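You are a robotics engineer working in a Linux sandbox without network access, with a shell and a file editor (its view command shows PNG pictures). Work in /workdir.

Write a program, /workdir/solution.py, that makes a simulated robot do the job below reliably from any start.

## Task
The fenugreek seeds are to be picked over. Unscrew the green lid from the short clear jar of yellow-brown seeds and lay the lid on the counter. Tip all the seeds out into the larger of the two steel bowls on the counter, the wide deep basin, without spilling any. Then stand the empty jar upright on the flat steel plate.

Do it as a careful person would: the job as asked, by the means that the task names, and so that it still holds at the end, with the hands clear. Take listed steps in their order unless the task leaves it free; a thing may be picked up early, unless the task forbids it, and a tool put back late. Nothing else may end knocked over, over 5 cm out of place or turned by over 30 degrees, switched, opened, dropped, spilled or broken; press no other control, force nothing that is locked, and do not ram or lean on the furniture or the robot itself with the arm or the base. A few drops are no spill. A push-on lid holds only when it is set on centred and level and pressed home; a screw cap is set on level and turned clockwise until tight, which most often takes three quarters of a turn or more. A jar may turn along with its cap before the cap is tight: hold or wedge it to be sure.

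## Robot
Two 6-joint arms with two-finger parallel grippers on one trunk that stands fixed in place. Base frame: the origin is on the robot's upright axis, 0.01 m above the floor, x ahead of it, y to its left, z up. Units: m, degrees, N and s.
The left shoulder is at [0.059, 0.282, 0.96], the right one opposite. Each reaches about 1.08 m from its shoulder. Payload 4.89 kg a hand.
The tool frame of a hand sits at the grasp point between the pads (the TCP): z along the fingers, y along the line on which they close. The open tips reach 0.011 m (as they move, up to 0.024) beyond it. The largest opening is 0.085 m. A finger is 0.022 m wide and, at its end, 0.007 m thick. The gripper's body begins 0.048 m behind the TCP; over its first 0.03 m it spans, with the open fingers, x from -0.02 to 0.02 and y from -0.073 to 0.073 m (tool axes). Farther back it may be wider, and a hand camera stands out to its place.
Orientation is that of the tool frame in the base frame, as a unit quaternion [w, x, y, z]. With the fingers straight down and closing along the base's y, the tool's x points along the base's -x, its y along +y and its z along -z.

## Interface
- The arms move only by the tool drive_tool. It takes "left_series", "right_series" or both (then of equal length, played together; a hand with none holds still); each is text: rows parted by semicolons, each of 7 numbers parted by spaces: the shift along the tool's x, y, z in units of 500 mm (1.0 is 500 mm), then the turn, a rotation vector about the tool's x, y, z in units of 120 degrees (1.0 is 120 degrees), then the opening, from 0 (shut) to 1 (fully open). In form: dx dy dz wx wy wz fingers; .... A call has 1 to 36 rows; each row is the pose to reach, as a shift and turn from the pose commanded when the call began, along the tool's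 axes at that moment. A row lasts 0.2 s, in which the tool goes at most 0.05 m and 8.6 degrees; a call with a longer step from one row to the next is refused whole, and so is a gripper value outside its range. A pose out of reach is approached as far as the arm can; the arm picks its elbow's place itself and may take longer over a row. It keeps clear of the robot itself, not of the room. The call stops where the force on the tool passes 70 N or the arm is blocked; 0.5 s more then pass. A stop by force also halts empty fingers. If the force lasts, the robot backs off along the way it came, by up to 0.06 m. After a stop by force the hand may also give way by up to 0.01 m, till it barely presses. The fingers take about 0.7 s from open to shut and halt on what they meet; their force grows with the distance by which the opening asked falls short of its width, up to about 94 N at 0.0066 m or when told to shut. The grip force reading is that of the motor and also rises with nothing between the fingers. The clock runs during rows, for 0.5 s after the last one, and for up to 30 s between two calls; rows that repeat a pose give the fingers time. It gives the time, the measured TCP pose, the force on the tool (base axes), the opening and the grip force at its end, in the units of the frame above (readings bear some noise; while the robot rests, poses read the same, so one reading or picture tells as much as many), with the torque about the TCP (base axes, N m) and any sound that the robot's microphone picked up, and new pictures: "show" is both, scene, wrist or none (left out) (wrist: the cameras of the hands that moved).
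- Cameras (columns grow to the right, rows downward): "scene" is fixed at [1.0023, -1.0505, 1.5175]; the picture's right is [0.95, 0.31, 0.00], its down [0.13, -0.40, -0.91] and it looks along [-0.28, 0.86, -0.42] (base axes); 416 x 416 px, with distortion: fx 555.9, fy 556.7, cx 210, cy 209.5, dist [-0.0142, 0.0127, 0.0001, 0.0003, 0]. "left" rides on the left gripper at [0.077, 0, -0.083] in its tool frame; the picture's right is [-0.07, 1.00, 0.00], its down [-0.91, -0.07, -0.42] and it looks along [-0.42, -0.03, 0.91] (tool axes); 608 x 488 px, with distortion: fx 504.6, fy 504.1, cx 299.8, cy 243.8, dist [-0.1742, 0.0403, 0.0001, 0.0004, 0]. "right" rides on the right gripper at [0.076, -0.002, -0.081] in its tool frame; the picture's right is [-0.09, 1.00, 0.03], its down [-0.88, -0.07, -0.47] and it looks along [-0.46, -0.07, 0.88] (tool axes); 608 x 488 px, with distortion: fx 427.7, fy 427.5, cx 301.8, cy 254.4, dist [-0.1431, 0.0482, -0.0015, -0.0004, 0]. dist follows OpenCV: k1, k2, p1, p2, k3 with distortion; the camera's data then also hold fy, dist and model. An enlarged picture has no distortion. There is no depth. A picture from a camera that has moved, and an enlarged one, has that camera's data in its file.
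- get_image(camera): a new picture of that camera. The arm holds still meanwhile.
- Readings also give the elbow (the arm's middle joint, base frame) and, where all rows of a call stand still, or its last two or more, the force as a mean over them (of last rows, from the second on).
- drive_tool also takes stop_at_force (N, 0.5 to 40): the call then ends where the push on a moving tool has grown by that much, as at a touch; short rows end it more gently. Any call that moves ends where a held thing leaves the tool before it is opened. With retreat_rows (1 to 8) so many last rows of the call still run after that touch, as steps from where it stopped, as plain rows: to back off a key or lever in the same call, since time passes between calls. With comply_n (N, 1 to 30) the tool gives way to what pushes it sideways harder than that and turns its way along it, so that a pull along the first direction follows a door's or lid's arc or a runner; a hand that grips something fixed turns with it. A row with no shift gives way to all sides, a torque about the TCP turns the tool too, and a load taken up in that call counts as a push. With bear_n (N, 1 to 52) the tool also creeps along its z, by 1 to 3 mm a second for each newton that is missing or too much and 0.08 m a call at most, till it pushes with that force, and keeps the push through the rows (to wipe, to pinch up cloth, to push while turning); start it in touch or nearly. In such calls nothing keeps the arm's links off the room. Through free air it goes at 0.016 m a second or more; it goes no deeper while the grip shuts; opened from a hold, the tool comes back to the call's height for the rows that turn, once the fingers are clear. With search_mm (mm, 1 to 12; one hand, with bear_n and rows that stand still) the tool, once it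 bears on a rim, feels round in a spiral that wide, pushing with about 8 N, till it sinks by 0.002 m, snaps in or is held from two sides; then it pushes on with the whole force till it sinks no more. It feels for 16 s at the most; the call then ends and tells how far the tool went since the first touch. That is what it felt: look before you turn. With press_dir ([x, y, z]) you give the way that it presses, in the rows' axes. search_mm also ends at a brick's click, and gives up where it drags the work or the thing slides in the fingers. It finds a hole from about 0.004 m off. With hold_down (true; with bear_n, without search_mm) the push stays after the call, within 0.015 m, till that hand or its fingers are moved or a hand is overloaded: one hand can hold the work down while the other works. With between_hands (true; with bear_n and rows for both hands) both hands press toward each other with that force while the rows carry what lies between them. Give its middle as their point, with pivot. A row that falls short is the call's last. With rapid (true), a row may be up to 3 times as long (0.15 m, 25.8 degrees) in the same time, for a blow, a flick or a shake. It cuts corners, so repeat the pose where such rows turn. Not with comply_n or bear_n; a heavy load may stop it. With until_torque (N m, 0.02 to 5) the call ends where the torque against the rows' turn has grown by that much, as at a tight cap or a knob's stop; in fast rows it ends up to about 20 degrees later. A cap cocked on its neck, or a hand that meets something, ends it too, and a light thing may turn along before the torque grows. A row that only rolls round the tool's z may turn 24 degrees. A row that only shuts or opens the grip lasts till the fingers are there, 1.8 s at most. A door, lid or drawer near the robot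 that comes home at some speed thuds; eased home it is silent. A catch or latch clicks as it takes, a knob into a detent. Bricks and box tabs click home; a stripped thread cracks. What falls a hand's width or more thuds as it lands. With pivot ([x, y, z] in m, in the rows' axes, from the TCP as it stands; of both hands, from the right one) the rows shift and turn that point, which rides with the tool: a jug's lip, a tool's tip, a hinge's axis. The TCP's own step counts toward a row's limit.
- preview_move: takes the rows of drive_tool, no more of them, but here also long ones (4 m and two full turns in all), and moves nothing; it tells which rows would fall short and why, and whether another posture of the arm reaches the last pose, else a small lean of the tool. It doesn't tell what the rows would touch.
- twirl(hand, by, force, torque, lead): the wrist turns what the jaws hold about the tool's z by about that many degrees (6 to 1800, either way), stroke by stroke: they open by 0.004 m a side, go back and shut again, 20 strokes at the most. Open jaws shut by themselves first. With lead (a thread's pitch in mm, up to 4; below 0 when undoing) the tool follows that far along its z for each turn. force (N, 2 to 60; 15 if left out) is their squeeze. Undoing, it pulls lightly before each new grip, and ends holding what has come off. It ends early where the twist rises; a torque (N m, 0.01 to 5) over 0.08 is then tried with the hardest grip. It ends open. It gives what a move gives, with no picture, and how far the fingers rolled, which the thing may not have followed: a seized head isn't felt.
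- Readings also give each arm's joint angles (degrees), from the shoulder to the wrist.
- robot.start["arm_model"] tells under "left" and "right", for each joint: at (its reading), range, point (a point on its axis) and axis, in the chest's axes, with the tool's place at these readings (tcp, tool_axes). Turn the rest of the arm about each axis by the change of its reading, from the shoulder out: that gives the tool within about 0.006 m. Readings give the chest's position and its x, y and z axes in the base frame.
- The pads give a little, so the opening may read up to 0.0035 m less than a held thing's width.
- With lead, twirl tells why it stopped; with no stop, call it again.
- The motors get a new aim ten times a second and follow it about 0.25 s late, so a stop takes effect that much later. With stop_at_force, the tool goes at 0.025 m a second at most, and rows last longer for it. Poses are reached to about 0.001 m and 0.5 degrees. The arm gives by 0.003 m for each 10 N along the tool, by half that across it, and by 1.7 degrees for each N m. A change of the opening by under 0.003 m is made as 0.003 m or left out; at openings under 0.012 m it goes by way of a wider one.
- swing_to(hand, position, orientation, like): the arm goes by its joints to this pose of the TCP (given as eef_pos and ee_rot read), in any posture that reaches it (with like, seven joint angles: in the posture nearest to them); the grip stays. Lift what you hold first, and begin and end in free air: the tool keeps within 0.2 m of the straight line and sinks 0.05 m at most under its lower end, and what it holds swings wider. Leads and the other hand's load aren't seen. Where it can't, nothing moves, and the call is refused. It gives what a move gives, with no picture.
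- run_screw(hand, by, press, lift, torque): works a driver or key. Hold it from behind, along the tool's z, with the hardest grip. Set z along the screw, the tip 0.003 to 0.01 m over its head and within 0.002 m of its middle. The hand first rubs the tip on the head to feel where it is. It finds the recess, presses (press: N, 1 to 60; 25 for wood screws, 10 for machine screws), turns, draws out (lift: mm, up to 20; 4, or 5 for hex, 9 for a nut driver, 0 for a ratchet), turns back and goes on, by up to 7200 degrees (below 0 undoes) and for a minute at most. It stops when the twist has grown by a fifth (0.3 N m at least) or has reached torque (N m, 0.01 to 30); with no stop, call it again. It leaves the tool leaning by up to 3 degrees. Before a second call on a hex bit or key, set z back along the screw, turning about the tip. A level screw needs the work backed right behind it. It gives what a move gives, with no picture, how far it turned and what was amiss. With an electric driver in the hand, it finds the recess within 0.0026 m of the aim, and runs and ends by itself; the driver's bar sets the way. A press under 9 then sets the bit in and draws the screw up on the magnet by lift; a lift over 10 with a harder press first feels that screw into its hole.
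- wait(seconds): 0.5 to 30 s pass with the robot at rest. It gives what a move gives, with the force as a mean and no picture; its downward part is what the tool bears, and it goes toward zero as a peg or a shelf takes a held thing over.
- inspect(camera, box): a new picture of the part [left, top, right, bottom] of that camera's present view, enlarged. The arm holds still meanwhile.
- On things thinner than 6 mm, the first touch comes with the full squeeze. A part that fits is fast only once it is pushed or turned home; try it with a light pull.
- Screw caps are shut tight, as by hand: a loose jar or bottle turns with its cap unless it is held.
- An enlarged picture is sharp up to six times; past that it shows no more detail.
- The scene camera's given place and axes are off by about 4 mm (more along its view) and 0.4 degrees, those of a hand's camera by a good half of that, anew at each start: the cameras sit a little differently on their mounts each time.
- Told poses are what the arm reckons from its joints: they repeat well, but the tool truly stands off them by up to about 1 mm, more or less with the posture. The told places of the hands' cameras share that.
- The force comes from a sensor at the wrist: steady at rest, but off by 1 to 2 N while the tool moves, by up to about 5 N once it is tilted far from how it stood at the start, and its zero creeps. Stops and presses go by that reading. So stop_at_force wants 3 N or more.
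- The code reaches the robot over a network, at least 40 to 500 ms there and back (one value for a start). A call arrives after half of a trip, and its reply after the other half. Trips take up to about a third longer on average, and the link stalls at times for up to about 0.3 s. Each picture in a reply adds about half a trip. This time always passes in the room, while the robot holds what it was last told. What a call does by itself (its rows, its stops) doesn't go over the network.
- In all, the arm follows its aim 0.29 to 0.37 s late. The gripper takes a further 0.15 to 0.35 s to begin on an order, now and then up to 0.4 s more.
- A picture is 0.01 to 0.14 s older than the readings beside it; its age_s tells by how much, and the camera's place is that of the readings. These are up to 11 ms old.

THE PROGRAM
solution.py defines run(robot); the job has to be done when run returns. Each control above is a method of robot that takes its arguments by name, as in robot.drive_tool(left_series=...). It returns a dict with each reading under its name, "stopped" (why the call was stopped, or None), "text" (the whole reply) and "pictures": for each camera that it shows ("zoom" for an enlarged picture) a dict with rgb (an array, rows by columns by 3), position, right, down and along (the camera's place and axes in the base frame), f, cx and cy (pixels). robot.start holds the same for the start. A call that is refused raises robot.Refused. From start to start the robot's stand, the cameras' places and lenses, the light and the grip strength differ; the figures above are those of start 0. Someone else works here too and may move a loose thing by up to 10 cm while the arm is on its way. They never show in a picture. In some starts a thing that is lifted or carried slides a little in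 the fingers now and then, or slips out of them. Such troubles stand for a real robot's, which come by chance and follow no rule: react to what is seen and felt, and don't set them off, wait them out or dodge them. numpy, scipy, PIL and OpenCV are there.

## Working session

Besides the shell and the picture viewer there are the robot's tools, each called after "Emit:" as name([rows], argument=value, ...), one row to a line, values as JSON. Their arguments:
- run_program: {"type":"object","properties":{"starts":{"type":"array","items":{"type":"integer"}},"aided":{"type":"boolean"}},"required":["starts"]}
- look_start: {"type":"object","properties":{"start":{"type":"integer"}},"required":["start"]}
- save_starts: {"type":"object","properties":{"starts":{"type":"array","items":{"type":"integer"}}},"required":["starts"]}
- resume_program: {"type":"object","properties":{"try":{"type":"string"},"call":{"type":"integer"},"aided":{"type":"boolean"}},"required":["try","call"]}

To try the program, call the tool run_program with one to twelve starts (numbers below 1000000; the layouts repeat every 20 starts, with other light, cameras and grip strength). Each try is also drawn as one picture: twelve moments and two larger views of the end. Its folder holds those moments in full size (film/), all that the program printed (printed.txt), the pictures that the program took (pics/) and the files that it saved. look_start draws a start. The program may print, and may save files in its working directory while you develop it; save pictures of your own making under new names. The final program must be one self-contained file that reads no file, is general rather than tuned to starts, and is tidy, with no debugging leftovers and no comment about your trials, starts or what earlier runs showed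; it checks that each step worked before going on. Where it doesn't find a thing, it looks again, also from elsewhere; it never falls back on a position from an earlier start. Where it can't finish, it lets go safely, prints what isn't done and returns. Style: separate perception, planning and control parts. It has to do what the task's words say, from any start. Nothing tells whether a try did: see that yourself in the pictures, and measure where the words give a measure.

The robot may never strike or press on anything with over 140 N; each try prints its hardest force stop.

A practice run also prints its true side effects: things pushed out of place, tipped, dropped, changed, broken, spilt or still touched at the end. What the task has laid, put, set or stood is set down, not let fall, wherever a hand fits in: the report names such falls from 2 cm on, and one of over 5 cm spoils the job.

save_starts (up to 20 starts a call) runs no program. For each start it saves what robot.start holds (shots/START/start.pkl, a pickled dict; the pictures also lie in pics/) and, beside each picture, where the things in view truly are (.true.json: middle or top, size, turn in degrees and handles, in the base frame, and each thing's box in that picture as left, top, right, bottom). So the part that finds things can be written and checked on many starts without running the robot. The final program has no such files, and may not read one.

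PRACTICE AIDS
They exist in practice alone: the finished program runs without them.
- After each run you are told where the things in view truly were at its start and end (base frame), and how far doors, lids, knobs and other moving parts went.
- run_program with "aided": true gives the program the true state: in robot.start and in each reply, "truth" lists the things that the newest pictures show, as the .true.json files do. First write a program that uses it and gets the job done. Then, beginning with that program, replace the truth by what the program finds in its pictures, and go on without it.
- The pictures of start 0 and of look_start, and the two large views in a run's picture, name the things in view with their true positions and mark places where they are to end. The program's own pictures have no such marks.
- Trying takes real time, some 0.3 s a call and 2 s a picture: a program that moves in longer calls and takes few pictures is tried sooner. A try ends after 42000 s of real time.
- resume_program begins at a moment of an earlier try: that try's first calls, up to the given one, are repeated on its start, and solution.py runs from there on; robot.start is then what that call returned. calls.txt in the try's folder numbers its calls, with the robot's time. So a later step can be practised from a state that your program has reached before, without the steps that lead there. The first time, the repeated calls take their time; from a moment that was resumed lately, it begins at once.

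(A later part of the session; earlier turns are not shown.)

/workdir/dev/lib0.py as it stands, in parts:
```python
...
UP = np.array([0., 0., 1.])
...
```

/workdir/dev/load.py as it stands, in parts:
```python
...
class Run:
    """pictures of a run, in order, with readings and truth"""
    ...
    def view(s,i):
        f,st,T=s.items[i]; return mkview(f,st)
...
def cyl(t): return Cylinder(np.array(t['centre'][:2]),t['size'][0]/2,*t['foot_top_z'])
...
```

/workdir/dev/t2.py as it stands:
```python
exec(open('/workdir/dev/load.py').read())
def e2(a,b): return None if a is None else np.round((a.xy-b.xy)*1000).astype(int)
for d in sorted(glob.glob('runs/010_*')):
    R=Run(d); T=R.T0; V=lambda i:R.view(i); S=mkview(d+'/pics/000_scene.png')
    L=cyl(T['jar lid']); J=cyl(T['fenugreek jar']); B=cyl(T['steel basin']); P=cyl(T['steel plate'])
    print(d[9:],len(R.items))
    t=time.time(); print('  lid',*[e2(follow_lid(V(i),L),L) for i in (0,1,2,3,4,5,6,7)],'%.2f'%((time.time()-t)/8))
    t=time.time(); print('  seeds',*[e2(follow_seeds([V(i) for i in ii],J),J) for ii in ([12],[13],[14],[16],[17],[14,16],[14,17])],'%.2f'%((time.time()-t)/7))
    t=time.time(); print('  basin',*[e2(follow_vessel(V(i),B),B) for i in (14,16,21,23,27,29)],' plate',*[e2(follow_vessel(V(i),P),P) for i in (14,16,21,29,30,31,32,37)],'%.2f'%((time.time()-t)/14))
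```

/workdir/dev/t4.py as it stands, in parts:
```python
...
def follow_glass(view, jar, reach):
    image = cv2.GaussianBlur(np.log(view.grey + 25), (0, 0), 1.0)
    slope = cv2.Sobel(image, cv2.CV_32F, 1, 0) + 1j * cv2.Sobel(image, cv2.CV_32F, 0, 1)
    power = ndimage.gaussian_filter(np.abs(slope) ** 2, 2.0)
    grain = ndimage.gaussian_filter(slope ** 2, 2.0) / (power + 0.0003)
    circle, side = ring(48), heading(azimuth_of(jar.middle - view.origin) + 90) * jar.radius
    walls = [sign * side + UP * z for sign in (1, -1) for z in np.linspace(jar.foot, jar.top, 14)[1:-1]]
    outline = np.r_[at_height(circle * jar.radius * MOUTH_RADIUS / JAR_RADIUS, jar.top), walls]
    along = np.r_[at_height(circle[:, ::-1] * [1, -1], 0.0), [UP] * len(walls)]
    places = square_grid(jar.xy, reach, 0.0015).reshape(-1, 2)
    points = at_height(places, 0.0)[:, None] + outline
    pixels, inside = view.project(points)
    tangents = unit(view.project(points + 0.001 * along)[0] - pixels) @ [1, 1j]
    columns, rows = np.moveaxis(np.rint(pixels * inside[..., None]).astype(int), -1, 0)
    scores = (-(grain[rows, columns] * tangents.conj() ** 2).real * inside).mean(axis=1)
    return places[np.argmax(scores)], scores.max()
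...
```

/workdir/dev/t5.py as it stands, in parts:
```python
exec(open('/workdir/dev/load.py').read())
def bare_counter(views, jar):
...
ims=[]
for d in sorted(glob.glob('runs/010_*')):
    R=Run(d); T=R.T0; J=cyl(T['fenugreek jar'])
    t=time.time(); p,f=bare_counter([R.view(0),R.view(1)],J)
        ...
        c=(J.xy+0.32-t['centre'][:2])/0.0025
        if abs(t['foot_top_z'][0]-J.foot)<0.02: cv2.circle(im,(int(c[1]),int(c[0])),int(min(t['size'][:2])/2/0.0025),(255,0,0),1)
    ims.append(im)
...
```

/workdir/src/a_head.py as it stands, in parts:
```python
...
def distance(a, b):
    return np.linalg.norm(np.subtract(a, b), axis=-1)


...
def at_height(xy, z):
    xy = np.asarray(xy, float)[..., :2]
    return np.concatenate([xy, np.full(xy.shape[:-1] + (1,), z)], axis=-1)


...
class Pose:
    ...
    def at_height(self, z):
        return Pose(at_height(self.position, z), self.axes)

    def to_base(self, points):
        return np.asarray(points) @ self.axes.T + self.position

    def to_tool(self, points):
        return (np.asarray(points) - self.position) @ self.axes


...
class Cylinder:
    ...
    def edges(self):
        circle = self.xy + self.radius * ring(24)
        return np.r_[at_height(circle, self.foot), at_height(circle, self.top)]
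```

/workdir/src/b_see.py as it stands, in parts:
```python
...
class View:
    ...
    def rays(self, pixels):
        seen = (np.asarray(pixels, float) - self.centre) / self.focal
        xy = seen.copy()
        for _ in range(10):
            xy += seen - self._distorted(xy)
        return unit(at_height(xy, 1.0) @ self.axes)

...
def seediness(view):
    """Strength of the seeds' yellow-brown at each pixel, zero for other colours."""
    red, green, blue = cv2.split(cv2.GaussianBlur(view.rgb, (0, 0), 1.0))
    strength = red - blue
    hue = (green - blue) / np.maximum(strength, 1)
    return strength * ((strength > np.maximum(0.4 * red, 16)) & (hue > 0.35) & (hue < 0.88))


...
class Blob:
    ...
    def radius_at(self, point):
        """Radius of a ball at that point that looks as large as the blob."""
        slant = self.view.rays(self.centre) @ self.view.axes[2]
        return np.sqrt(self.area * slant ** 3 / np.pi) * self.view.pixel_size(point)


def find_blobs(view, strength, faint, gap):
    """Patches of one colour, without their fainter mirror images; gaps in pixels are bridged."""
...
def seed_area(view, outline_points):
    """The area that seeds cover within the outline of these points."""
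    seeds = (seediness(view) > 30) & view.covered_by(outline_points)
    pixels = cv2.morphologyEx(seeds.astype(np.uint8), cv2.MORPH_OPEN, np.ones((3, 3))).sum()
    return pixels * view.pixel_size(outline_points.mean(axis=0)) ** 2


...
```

View /workdir/dev/a.png

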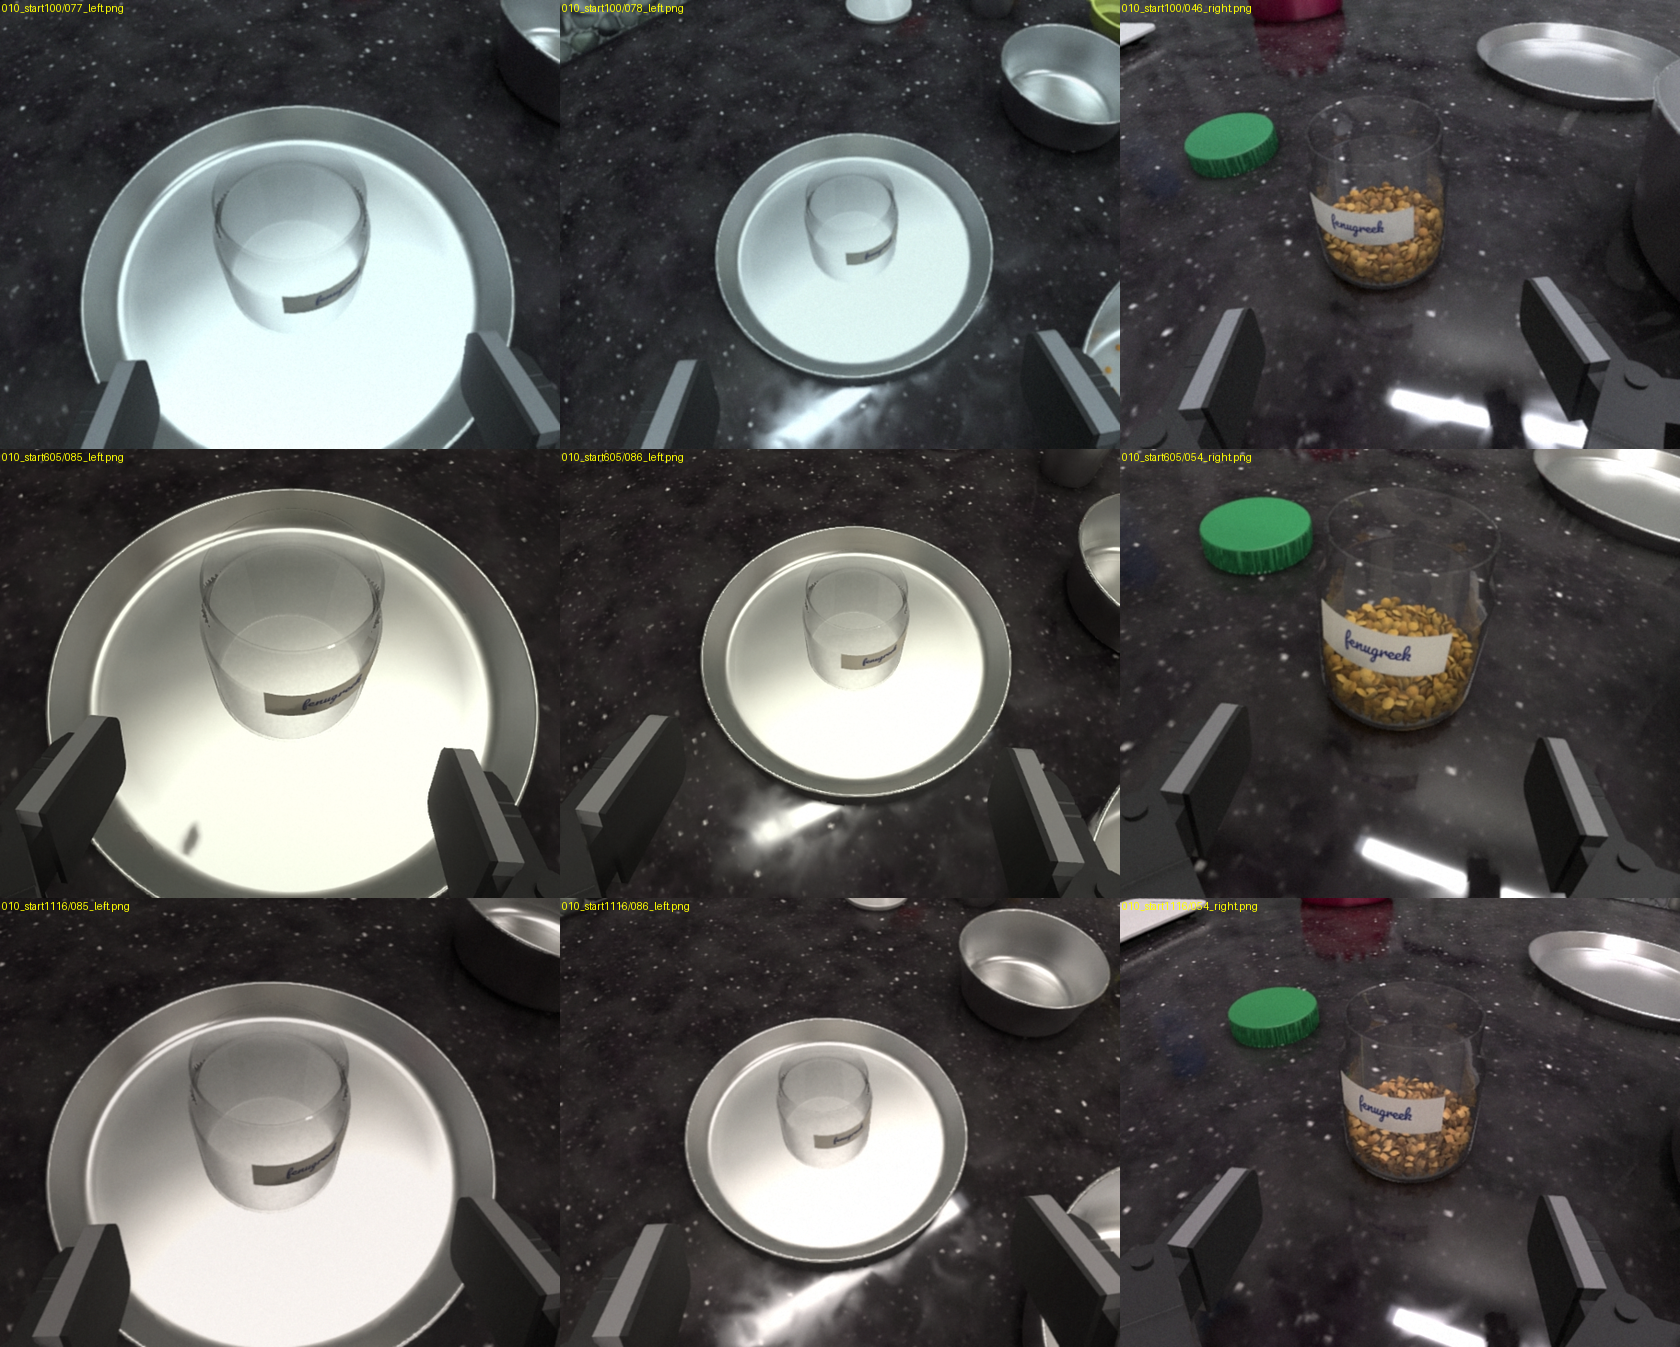

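```bash
cd /workdir && sed -i "s/if abs(t\['foot_top_z'\]\[0\]/if 'foot_top_z' in t and abs(t['foot_top_z'][0]/" dev/t5.py && python dev/t5.py && python - <<'EOF'
s=open('dev/t4.py').read()
s=s.replace("outline = np.r_[at_height(circle * jar.radius * MOUTH_RADIUS / JAR_RADIUS, jar.top), walls]","outline = np.r_[at_height(circle * jar.radius * 0.89, jar.top), at_height(circle * jar.radius * 0.97, jar.foot+0.003), walls]")
s=s.replace("along = np.r_[at_height(circle[:, ::-1] * [1, -1], 0.0), [UP]","along = np.r_[at_height(circle[:, ::-1] * [1, -1], 0.0),at_height(circle[:, ::-1] * [1, -1], 0.0), [UP]")
exec(s)
EOF
```

```text
start100 [0 3] 0.63 [0 3] 0.68 [ 3 -2] 0.45 [-2  3] 0.43 [-5  4] 0.50 [-50 -23] 0.21 [-50  51] 0.15 [-20  51] 0.16 [-14 -23] 0.13 [-41 -50] 0.12 0.15
start1013 [ 0 -6] 0.67 [ 0 -6] 0.65 [4 3] 0.44 [ 1 -5] 0.49 [-5 -3] 0.45 [-29  39] 0.23 [-50 -24] 0.28 [-18  45] 0.19 [ 19 -26] 0.13 [-42 -50] 0.16 0.14
start1116 [ 0 -3] 0.69 [ 1 -5] 0.74 [4 4] 0.41 [ 1 -3] 0.45 [ 0 -3] 0.42 [-38  46] 0.22 [-39  51] 0.24 [-24  51] 0.19 [-42 -24] 0.15 [-48 -50] 0.13 0.14
start1219 [-2  0] 0.57 [-2 -2] 0.68 [ 6 -2] 0.44 [-2  1] 0.38 [-5  1] 0.50 [-24  51] 0.14 [-11  51] 0.17 [-50 -38] 0.12 [-42 -24] 0.12 [-41  37] 0.15 0.14
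start201 [0 1] 0.66 [0 1] 0.70 [0 0] 0.48 [-2  1] 0.45 [-5  3] 0.45 [-50 -23] 0.19 [-50 -14] 0.15 [-44  51] 0.15 [ 27 -35] 0.12 [-23   1] 0.13 0.14
start302 [-2 -2] 0.68 [-3 -2] 0.71 [ 1 -2] 0.46 [-2  0] 0.49 [-9  3] 0.52 [-26  51] 0.19 [-50 -20] 0.15 [-29  51] 0.22 [-50 -14] 0.13 [-45  48] 0.15 0.14
start403 [3 1] 0.71 [4 0] 0.70 [3 3] 0.47 [3 1] 0.49 [4 1] 0.56 [-38  31] 0.21 [-50  -6] 0.23 [33 46] 0.14 [-50 -23] 0.13 [ 25 -29] 0.13 0.15
start504 [ 0 -2] 0.64 [ 0 -2] 0.64 [3 1] 0.47 [1 0] 0.45 [-8  3] 0.44 [-50 -29] 0.20 [-20  51] 0.16 [-42  51] 0.13 [-50 -18] 0.11 [ 27 -21] 0.14 0.15
start605 [1 1] 0.68 [1 1] 0.73 [1 1] 0.46 [1 3] 0.45 [1 3] 0.50 [-47 -42] 0.17 [19 15] 0.11 [-50 -39] 0.14 [-33  -9] 0.11 [ 34 -26] 0.11 0.14
start707 [1 0] 0.68 [0 0] 0.73 [-2 -2] 0.48 [0 0] 0.45 [-5  1] 0.47 [-39  51] 0.19 [-50  51] 0.19 [-50 -29] 0.15 [-50  -8] 0.09 [-45 -50] 0.20 0.14
start808 [3 3] 0.57 [4 3] 0.63 [1 0] 0.40 [4 3] 0.42 [4 3] 0.46 [-35  49] 0.22 [-50 -15] 0.19 [-20  51] 0.25 [ 51 -27] 0.13 [-47 -47] 0.15 0.15
start910 [ 0 -2] 0.74 [ 0 -2] 0.72 [3 0] 0.49 [ 0 -2] 0.46 [-6  3] 0.48 [-50  42] 0.18 [-47  51] 0.17 [31 51] 0.13 [-27  40] 0.14 [ 24 -48] 0.12 0.15
```

View /workdir/dev/a.png

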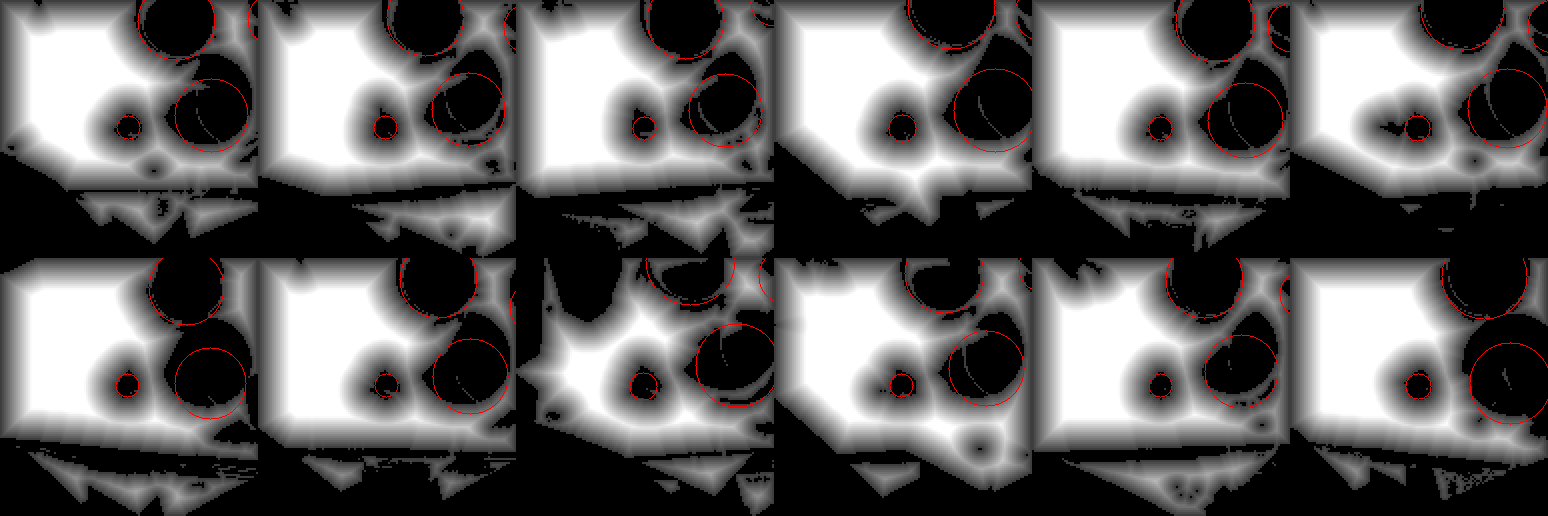

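```bash
cd /workdir && cat > dev/t6.py <<'EOF'
exec(open('/workdir/dev/load.py').read())
def heap_in_hand(view, r):
    blob=max(find_blobs(view, seediness(view), faint=0.4, gap=25), key=lambda b:b.area)
    ray=view.rays(blob.centre)
    return view.tool.to_tool(view.origin+ray*r/blob.radius_at(view.origin+ray))
for d in sorted(glob.glob('runs/010_*')):
    R=Run(d); T=R.T0; J=cyl(T['fenugreek jar']); B=cyl(T['steel basin'])
    g=R.view(19); pts=g.tool.to_tool(J.edges())
    a=[seed_area(v,v.tool.to_base(pts))*1e6 for v in map(R.view,(24,25,26,28,30,31))]
    W=replace(B,radius=B.radius+0.06)
    b=[(seed_area(v,B.edges())*1e6,(seed_area(v,W.edges())-seed_area(v,B.edges()))*1e6) for v in map(R.view,(14,23,27,29))]
    h=[heap_in_hand(R.view(i),0.028) for i in (19,20,21,22)]
    print(d[9:],np.round(a).astype(int),np.round(b).astype(int).tolist(),*[np.round((x-h[0])*1000).astype(int) for x in h[1:]])
EOF
python dev/t6.py
```

```text
start100 [1504   13    0   19    0    0] [[0, 1023], [257, 536], [2992, 0], [3140, 0]] [-14  -2  15] [ 9 -1 -6] [ 5 -3 -3]
start1013 [1936   56    0  146    0    0] [[0, 821], [361, 237], [3532, 0], [3628, 0]] [-10  -2   9] [ 2  2 -1] [-3  0 -3]
start1116 [1359    6    0    8    0    0] [[0, 466], [0, 169], [2247, 0], [2314, 0]] [-13   0  13] [ 8  2 -5] [-4  1  5]
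start1219 [2088   16    0  123    0    0] [[0, 823], [663, 639], [4108, 0], [4309, 0]] [-14  -1  12] [ 5  1 -3] [ 2 -2  1]
start201 [1640   13    0   67    0    0] [[0, 896], [268, 701], [3523, 0], [3675, 0]] [-13   3  11] [ 6  3 -4] [ 3  2 -1]
start302 [1885   24    0   23    0    0] [[0, 875], [613, 520], [3631, 0], [3872, 0]] [-17  -1  19] [ 2  0 -1] [-4 -3  4]
start403 [1403    5    0   52    0    0] [[0, 829], [74, 569], [2791, 0], [2968, 0]] [-1  2  2] [ 8  1 -6] [ 8  1 -5]
start504 [1534   64    0   20    0    0] [[0, 962], [408, 600], [3394, 0], [3514, 0]] [-8  2  5] [ 3  1 -4] [-1 -1  1]
start605 [1908   18    0   89    0    0] [[0, 937], [877, 564], [4309, 0], [4459, 0]] [-12   1  11] [ 4  1 -2] [11  1 -3]
start707 [1476   25    0   93    0    0] [[0, 870], [330, 584], [3114, 0], [3351, 0]] [-12   1  10] [ 5  1 -3] [2 0 0]
start808 [1222   14    0    0    0    0] [[0, 792], [140, 402], [2686, 0], [2809, 0]] [-8  5  9] [ 7  2 -5] [ 7  2 -3]
start910 [1794   73    0   36    0    0] [[0, 999], [630, 819], [4303, 0], [4461, 0]] [-6 -3  7] [ 8 -2 -5] [ 3 -4 -1]
```

```bash
cd /workdir && cat > dev/t7.py <<'EOF'
exec(open('/workdir/dev/load.py').read())
def heap_in_hand(view, r, faint):
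    blob=max(find_blobs(view, seediness(view), faint=faint, gap=35), key=lambda b:b.area)
    ray=view.rays(blob.centre)
    return view.tool.to_tool(view.origin+ray*r/blob.radius_at(view.origin+ray))
for d in sorted(glob.glob('runs/010_*')):
    R=Run(d); V=[R.view(i) for i in (19,20,21,22)]; out=[]
    for f in (0.55,0.65,0.75):
        h=[heap_in_hand(v,0.028,f) for v in V]
        out.append([int(1000*distance(x,h[0])) for x in h[1:]])
    print(d[9:],out)
EOF
python dev/t7.py; sed 's/faint=0.4/faint=0.65/' src/b_see.py > /tmp/b.py; sed "1a exec(open('/tmp/b.py').read())" dev/t2.py | grep -v "lid',\|basin'," > /tmp/t2.py; python /tmp/t2.py | grep seeds
```

```text
start100 [[15, 5, 1], [14, 1, 1], [12, 2, 3]]
start1013 [[6, 2, 4], [4, 1, 5], [2, 2, 6]]
start1116 [[18, 5, 2], [18, 2, 2], [17, 1, 1]]
start1219 [[18, 1, 1], [17, 1, 3], [17, 3, 4]]
start201 [[15, 4, 0], [12, 5, 1], [11, 5, 2]]
start302 [[19, 0, 4], [7, 7, 4], [3, 2, 3]]
start403 [[3, 14, 10], [5, 15, 12], [1, 12, 8]]
start504 [[9, 1, 3], [6, 1, 4], [7, 1, 9]]
start605 [[15, 1, 11], [12, 0, 9], [9, 1, 8]]
start707 [[13, 2, 1], [11, 2, 1], [6, 4, 1]]
start808 [[12, 5, 0], [8, 7, 3], [7, 9, 5]]
start910 [[11, 5, 2], [9, 1, 5], [5, 3, 5]]
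  seeds [-3 -2] [ 8 -2] [4 0] [ 6 -1] [3 0] [ 6 -1] [3 0] 0.13
  seeds [ 3 -4] [10  2] [4 6] [ 8 -9] [ 6 -9] [ 5 -7] [ 6 -8] 0.12
  seeds [ 5 -2] [6 4] [2 8] [10 -7] [ 5 -5] [10 -6] [ 5 -5] 0.14
  seeds [-1 -4] [11  0] [7 7] [ 8 -4] [ 5 -2] [ 8 -3] [ 5 -2] 0.12
  seeds [-3  1] [5 1] [3 7] [ 8 -1] [ 7 -2] [ 7 -1] [ 6 -1] 0.12
  seeds [-1 -7] [ 5 -1] [1 1] [ 2 -4] [ 2 -4] [ 1 -3] [ 1 -3] 0.13
  seeds [-1  4] [8 2] [2 6] [ 7 -1] [ 7 -2] [7 0] [ 6 -2] 0.12
  seeds [ 1 -1] [ 3 -1] [0 2] [ 3 -3] [ 3 -4] [ 3 -2] [ 3 -3] 0.12
  seeds [-2  2] [8 2] [6 3] [8 1] [8 1] [7 1] [7 2] 0.12
  seeds [-2  1] [ 2 -1] [2 1] [ 8 -2] [ 6 -1] [ 6 -1] [ 5 -1] 0.13
  seeds [-3  1] [6 2] [4 3] [7 3] [7 1] [6 3] [7 1] 0.13
  seeds [ 0 -3] [7 1] [3 3] [ 4 -4] [ 5 -5] [ 3 -3] [ 4 -4] 0.13
```

```bash
cd /workdir && cat > dev/t7.py <<'EOF'
exec(open('/workdir/dev/load.py').read())
def slide_in_hand(before, after):
    finder = cv2.ORB_create(1000, fastThreshold=8)
    (old, old_looks), (new, new_looks) = (
        finder.detectAndCompute(cv2.convertScaleAbs(view.grey), (seediness(view) > 0).astype(np.uint8) * 255)
        for view in (before, after))
    matches = cv2.BFMatcher(cv2.NORM_HAMMING, crossCheck=True).match(old_looks, new_looks) if old and new else []
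    if len(matches) < 30:
        return None
    a, b = np.array([(old[m.queryIdx].pt, new[m.trainIdx].pt) for m in matches]).transpose(1, 0, 2).copy()
    warp, agreeing = cv2.estimateAffinePartial2D(a, b, ransacReprojThreshold=4)
    middle=a.mean(axis=0); reach=distance(before.origin,before.tool.position)
    shift=reach*(before.rays(warp@[*middle,1])/np.linalg.norm(warp[:,0])-before.rays(middle))
    return len(matches),int(agreeing.sum()),int(np.linalg.norm(shift)*1000)
for d in sorted(glob.glob('runs/010_*')):
    R=Run(d); g=R.view(19); t=time.time()
    print(d[9:],[slide_in_hand(g,R.view(i)) for i in (17,18,20,21,22,24,30)],'%.2f'%(time.time()-t))
EOF
python dev/t7.py
```

```text
start100 [(366, 106, 62), (530, 482, 0), (629, 607, 0), (557, 524, 0), (422, 361, 0), (346, 8, 57), None] 0.37
start1013 [(398, 133, 62), (541, 455, 0), (686, 660, 0), (609, 546, 0), (419, 285, 3), (330, 8, 448), None] 0.36
start1116 [(329, 78, 61), (468, 370, 0), (529, 470, 0), (490, 396, 0), (397, 218, 0), (337, 8, 65), None] 0.33
start1219 [(407, 106, 61), (506, 390, 0), (645, 611, 0), (550, 497, 0), (476, 382, 0), (348, 8, 24), None] 0.38
start201 [(389, 143, 62), (560, 499, 0), (718, 682, 0), (595, 551, 0), (532, 456, 0), (314, 7, 231), None] 0.37
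start302 [(342, 99, 66), (535, 480, 1), (694, 674, 0), (558, 509, 0), (495, 422, 0), (340, 7, 2677), None] 0.34
start403 [(354, 88, 66), (507, 408, 0), (577, 513, 0), (536, 453, 0), (450, 286, 0), (353, 8, 96), None] 0.40
start504 [(395, 111, 65), (525, 445, 0), (730, 712, 0), (585, 522, 0), (500, 389, 0), (353, 8, 793), None] 0.36
start605 [(400, 76, 68), (509, 420, 0), (704, 679, 0), (594, 541, 0), (480, 390, 0), (339, 7, 512), None] 0.33
start707 [(371, 64, 62), (462, 310, 0), (697, 676, 0), (602, 549, 0), (484, 393, 0), (352, 8, 112), None] 0.37
start808 [(349, 77, 60), (449, 345, 0), (591, 552, 0), (472, 368, 0), (436, 309, 0), (339, 7, 160), None] 0.37
start910 [(395, 108, 63), (460, 336, 1), (663, 629, 0), (589, 540, 0), (526, 425, 0), (341, 8, 3738), None] 0.41
```

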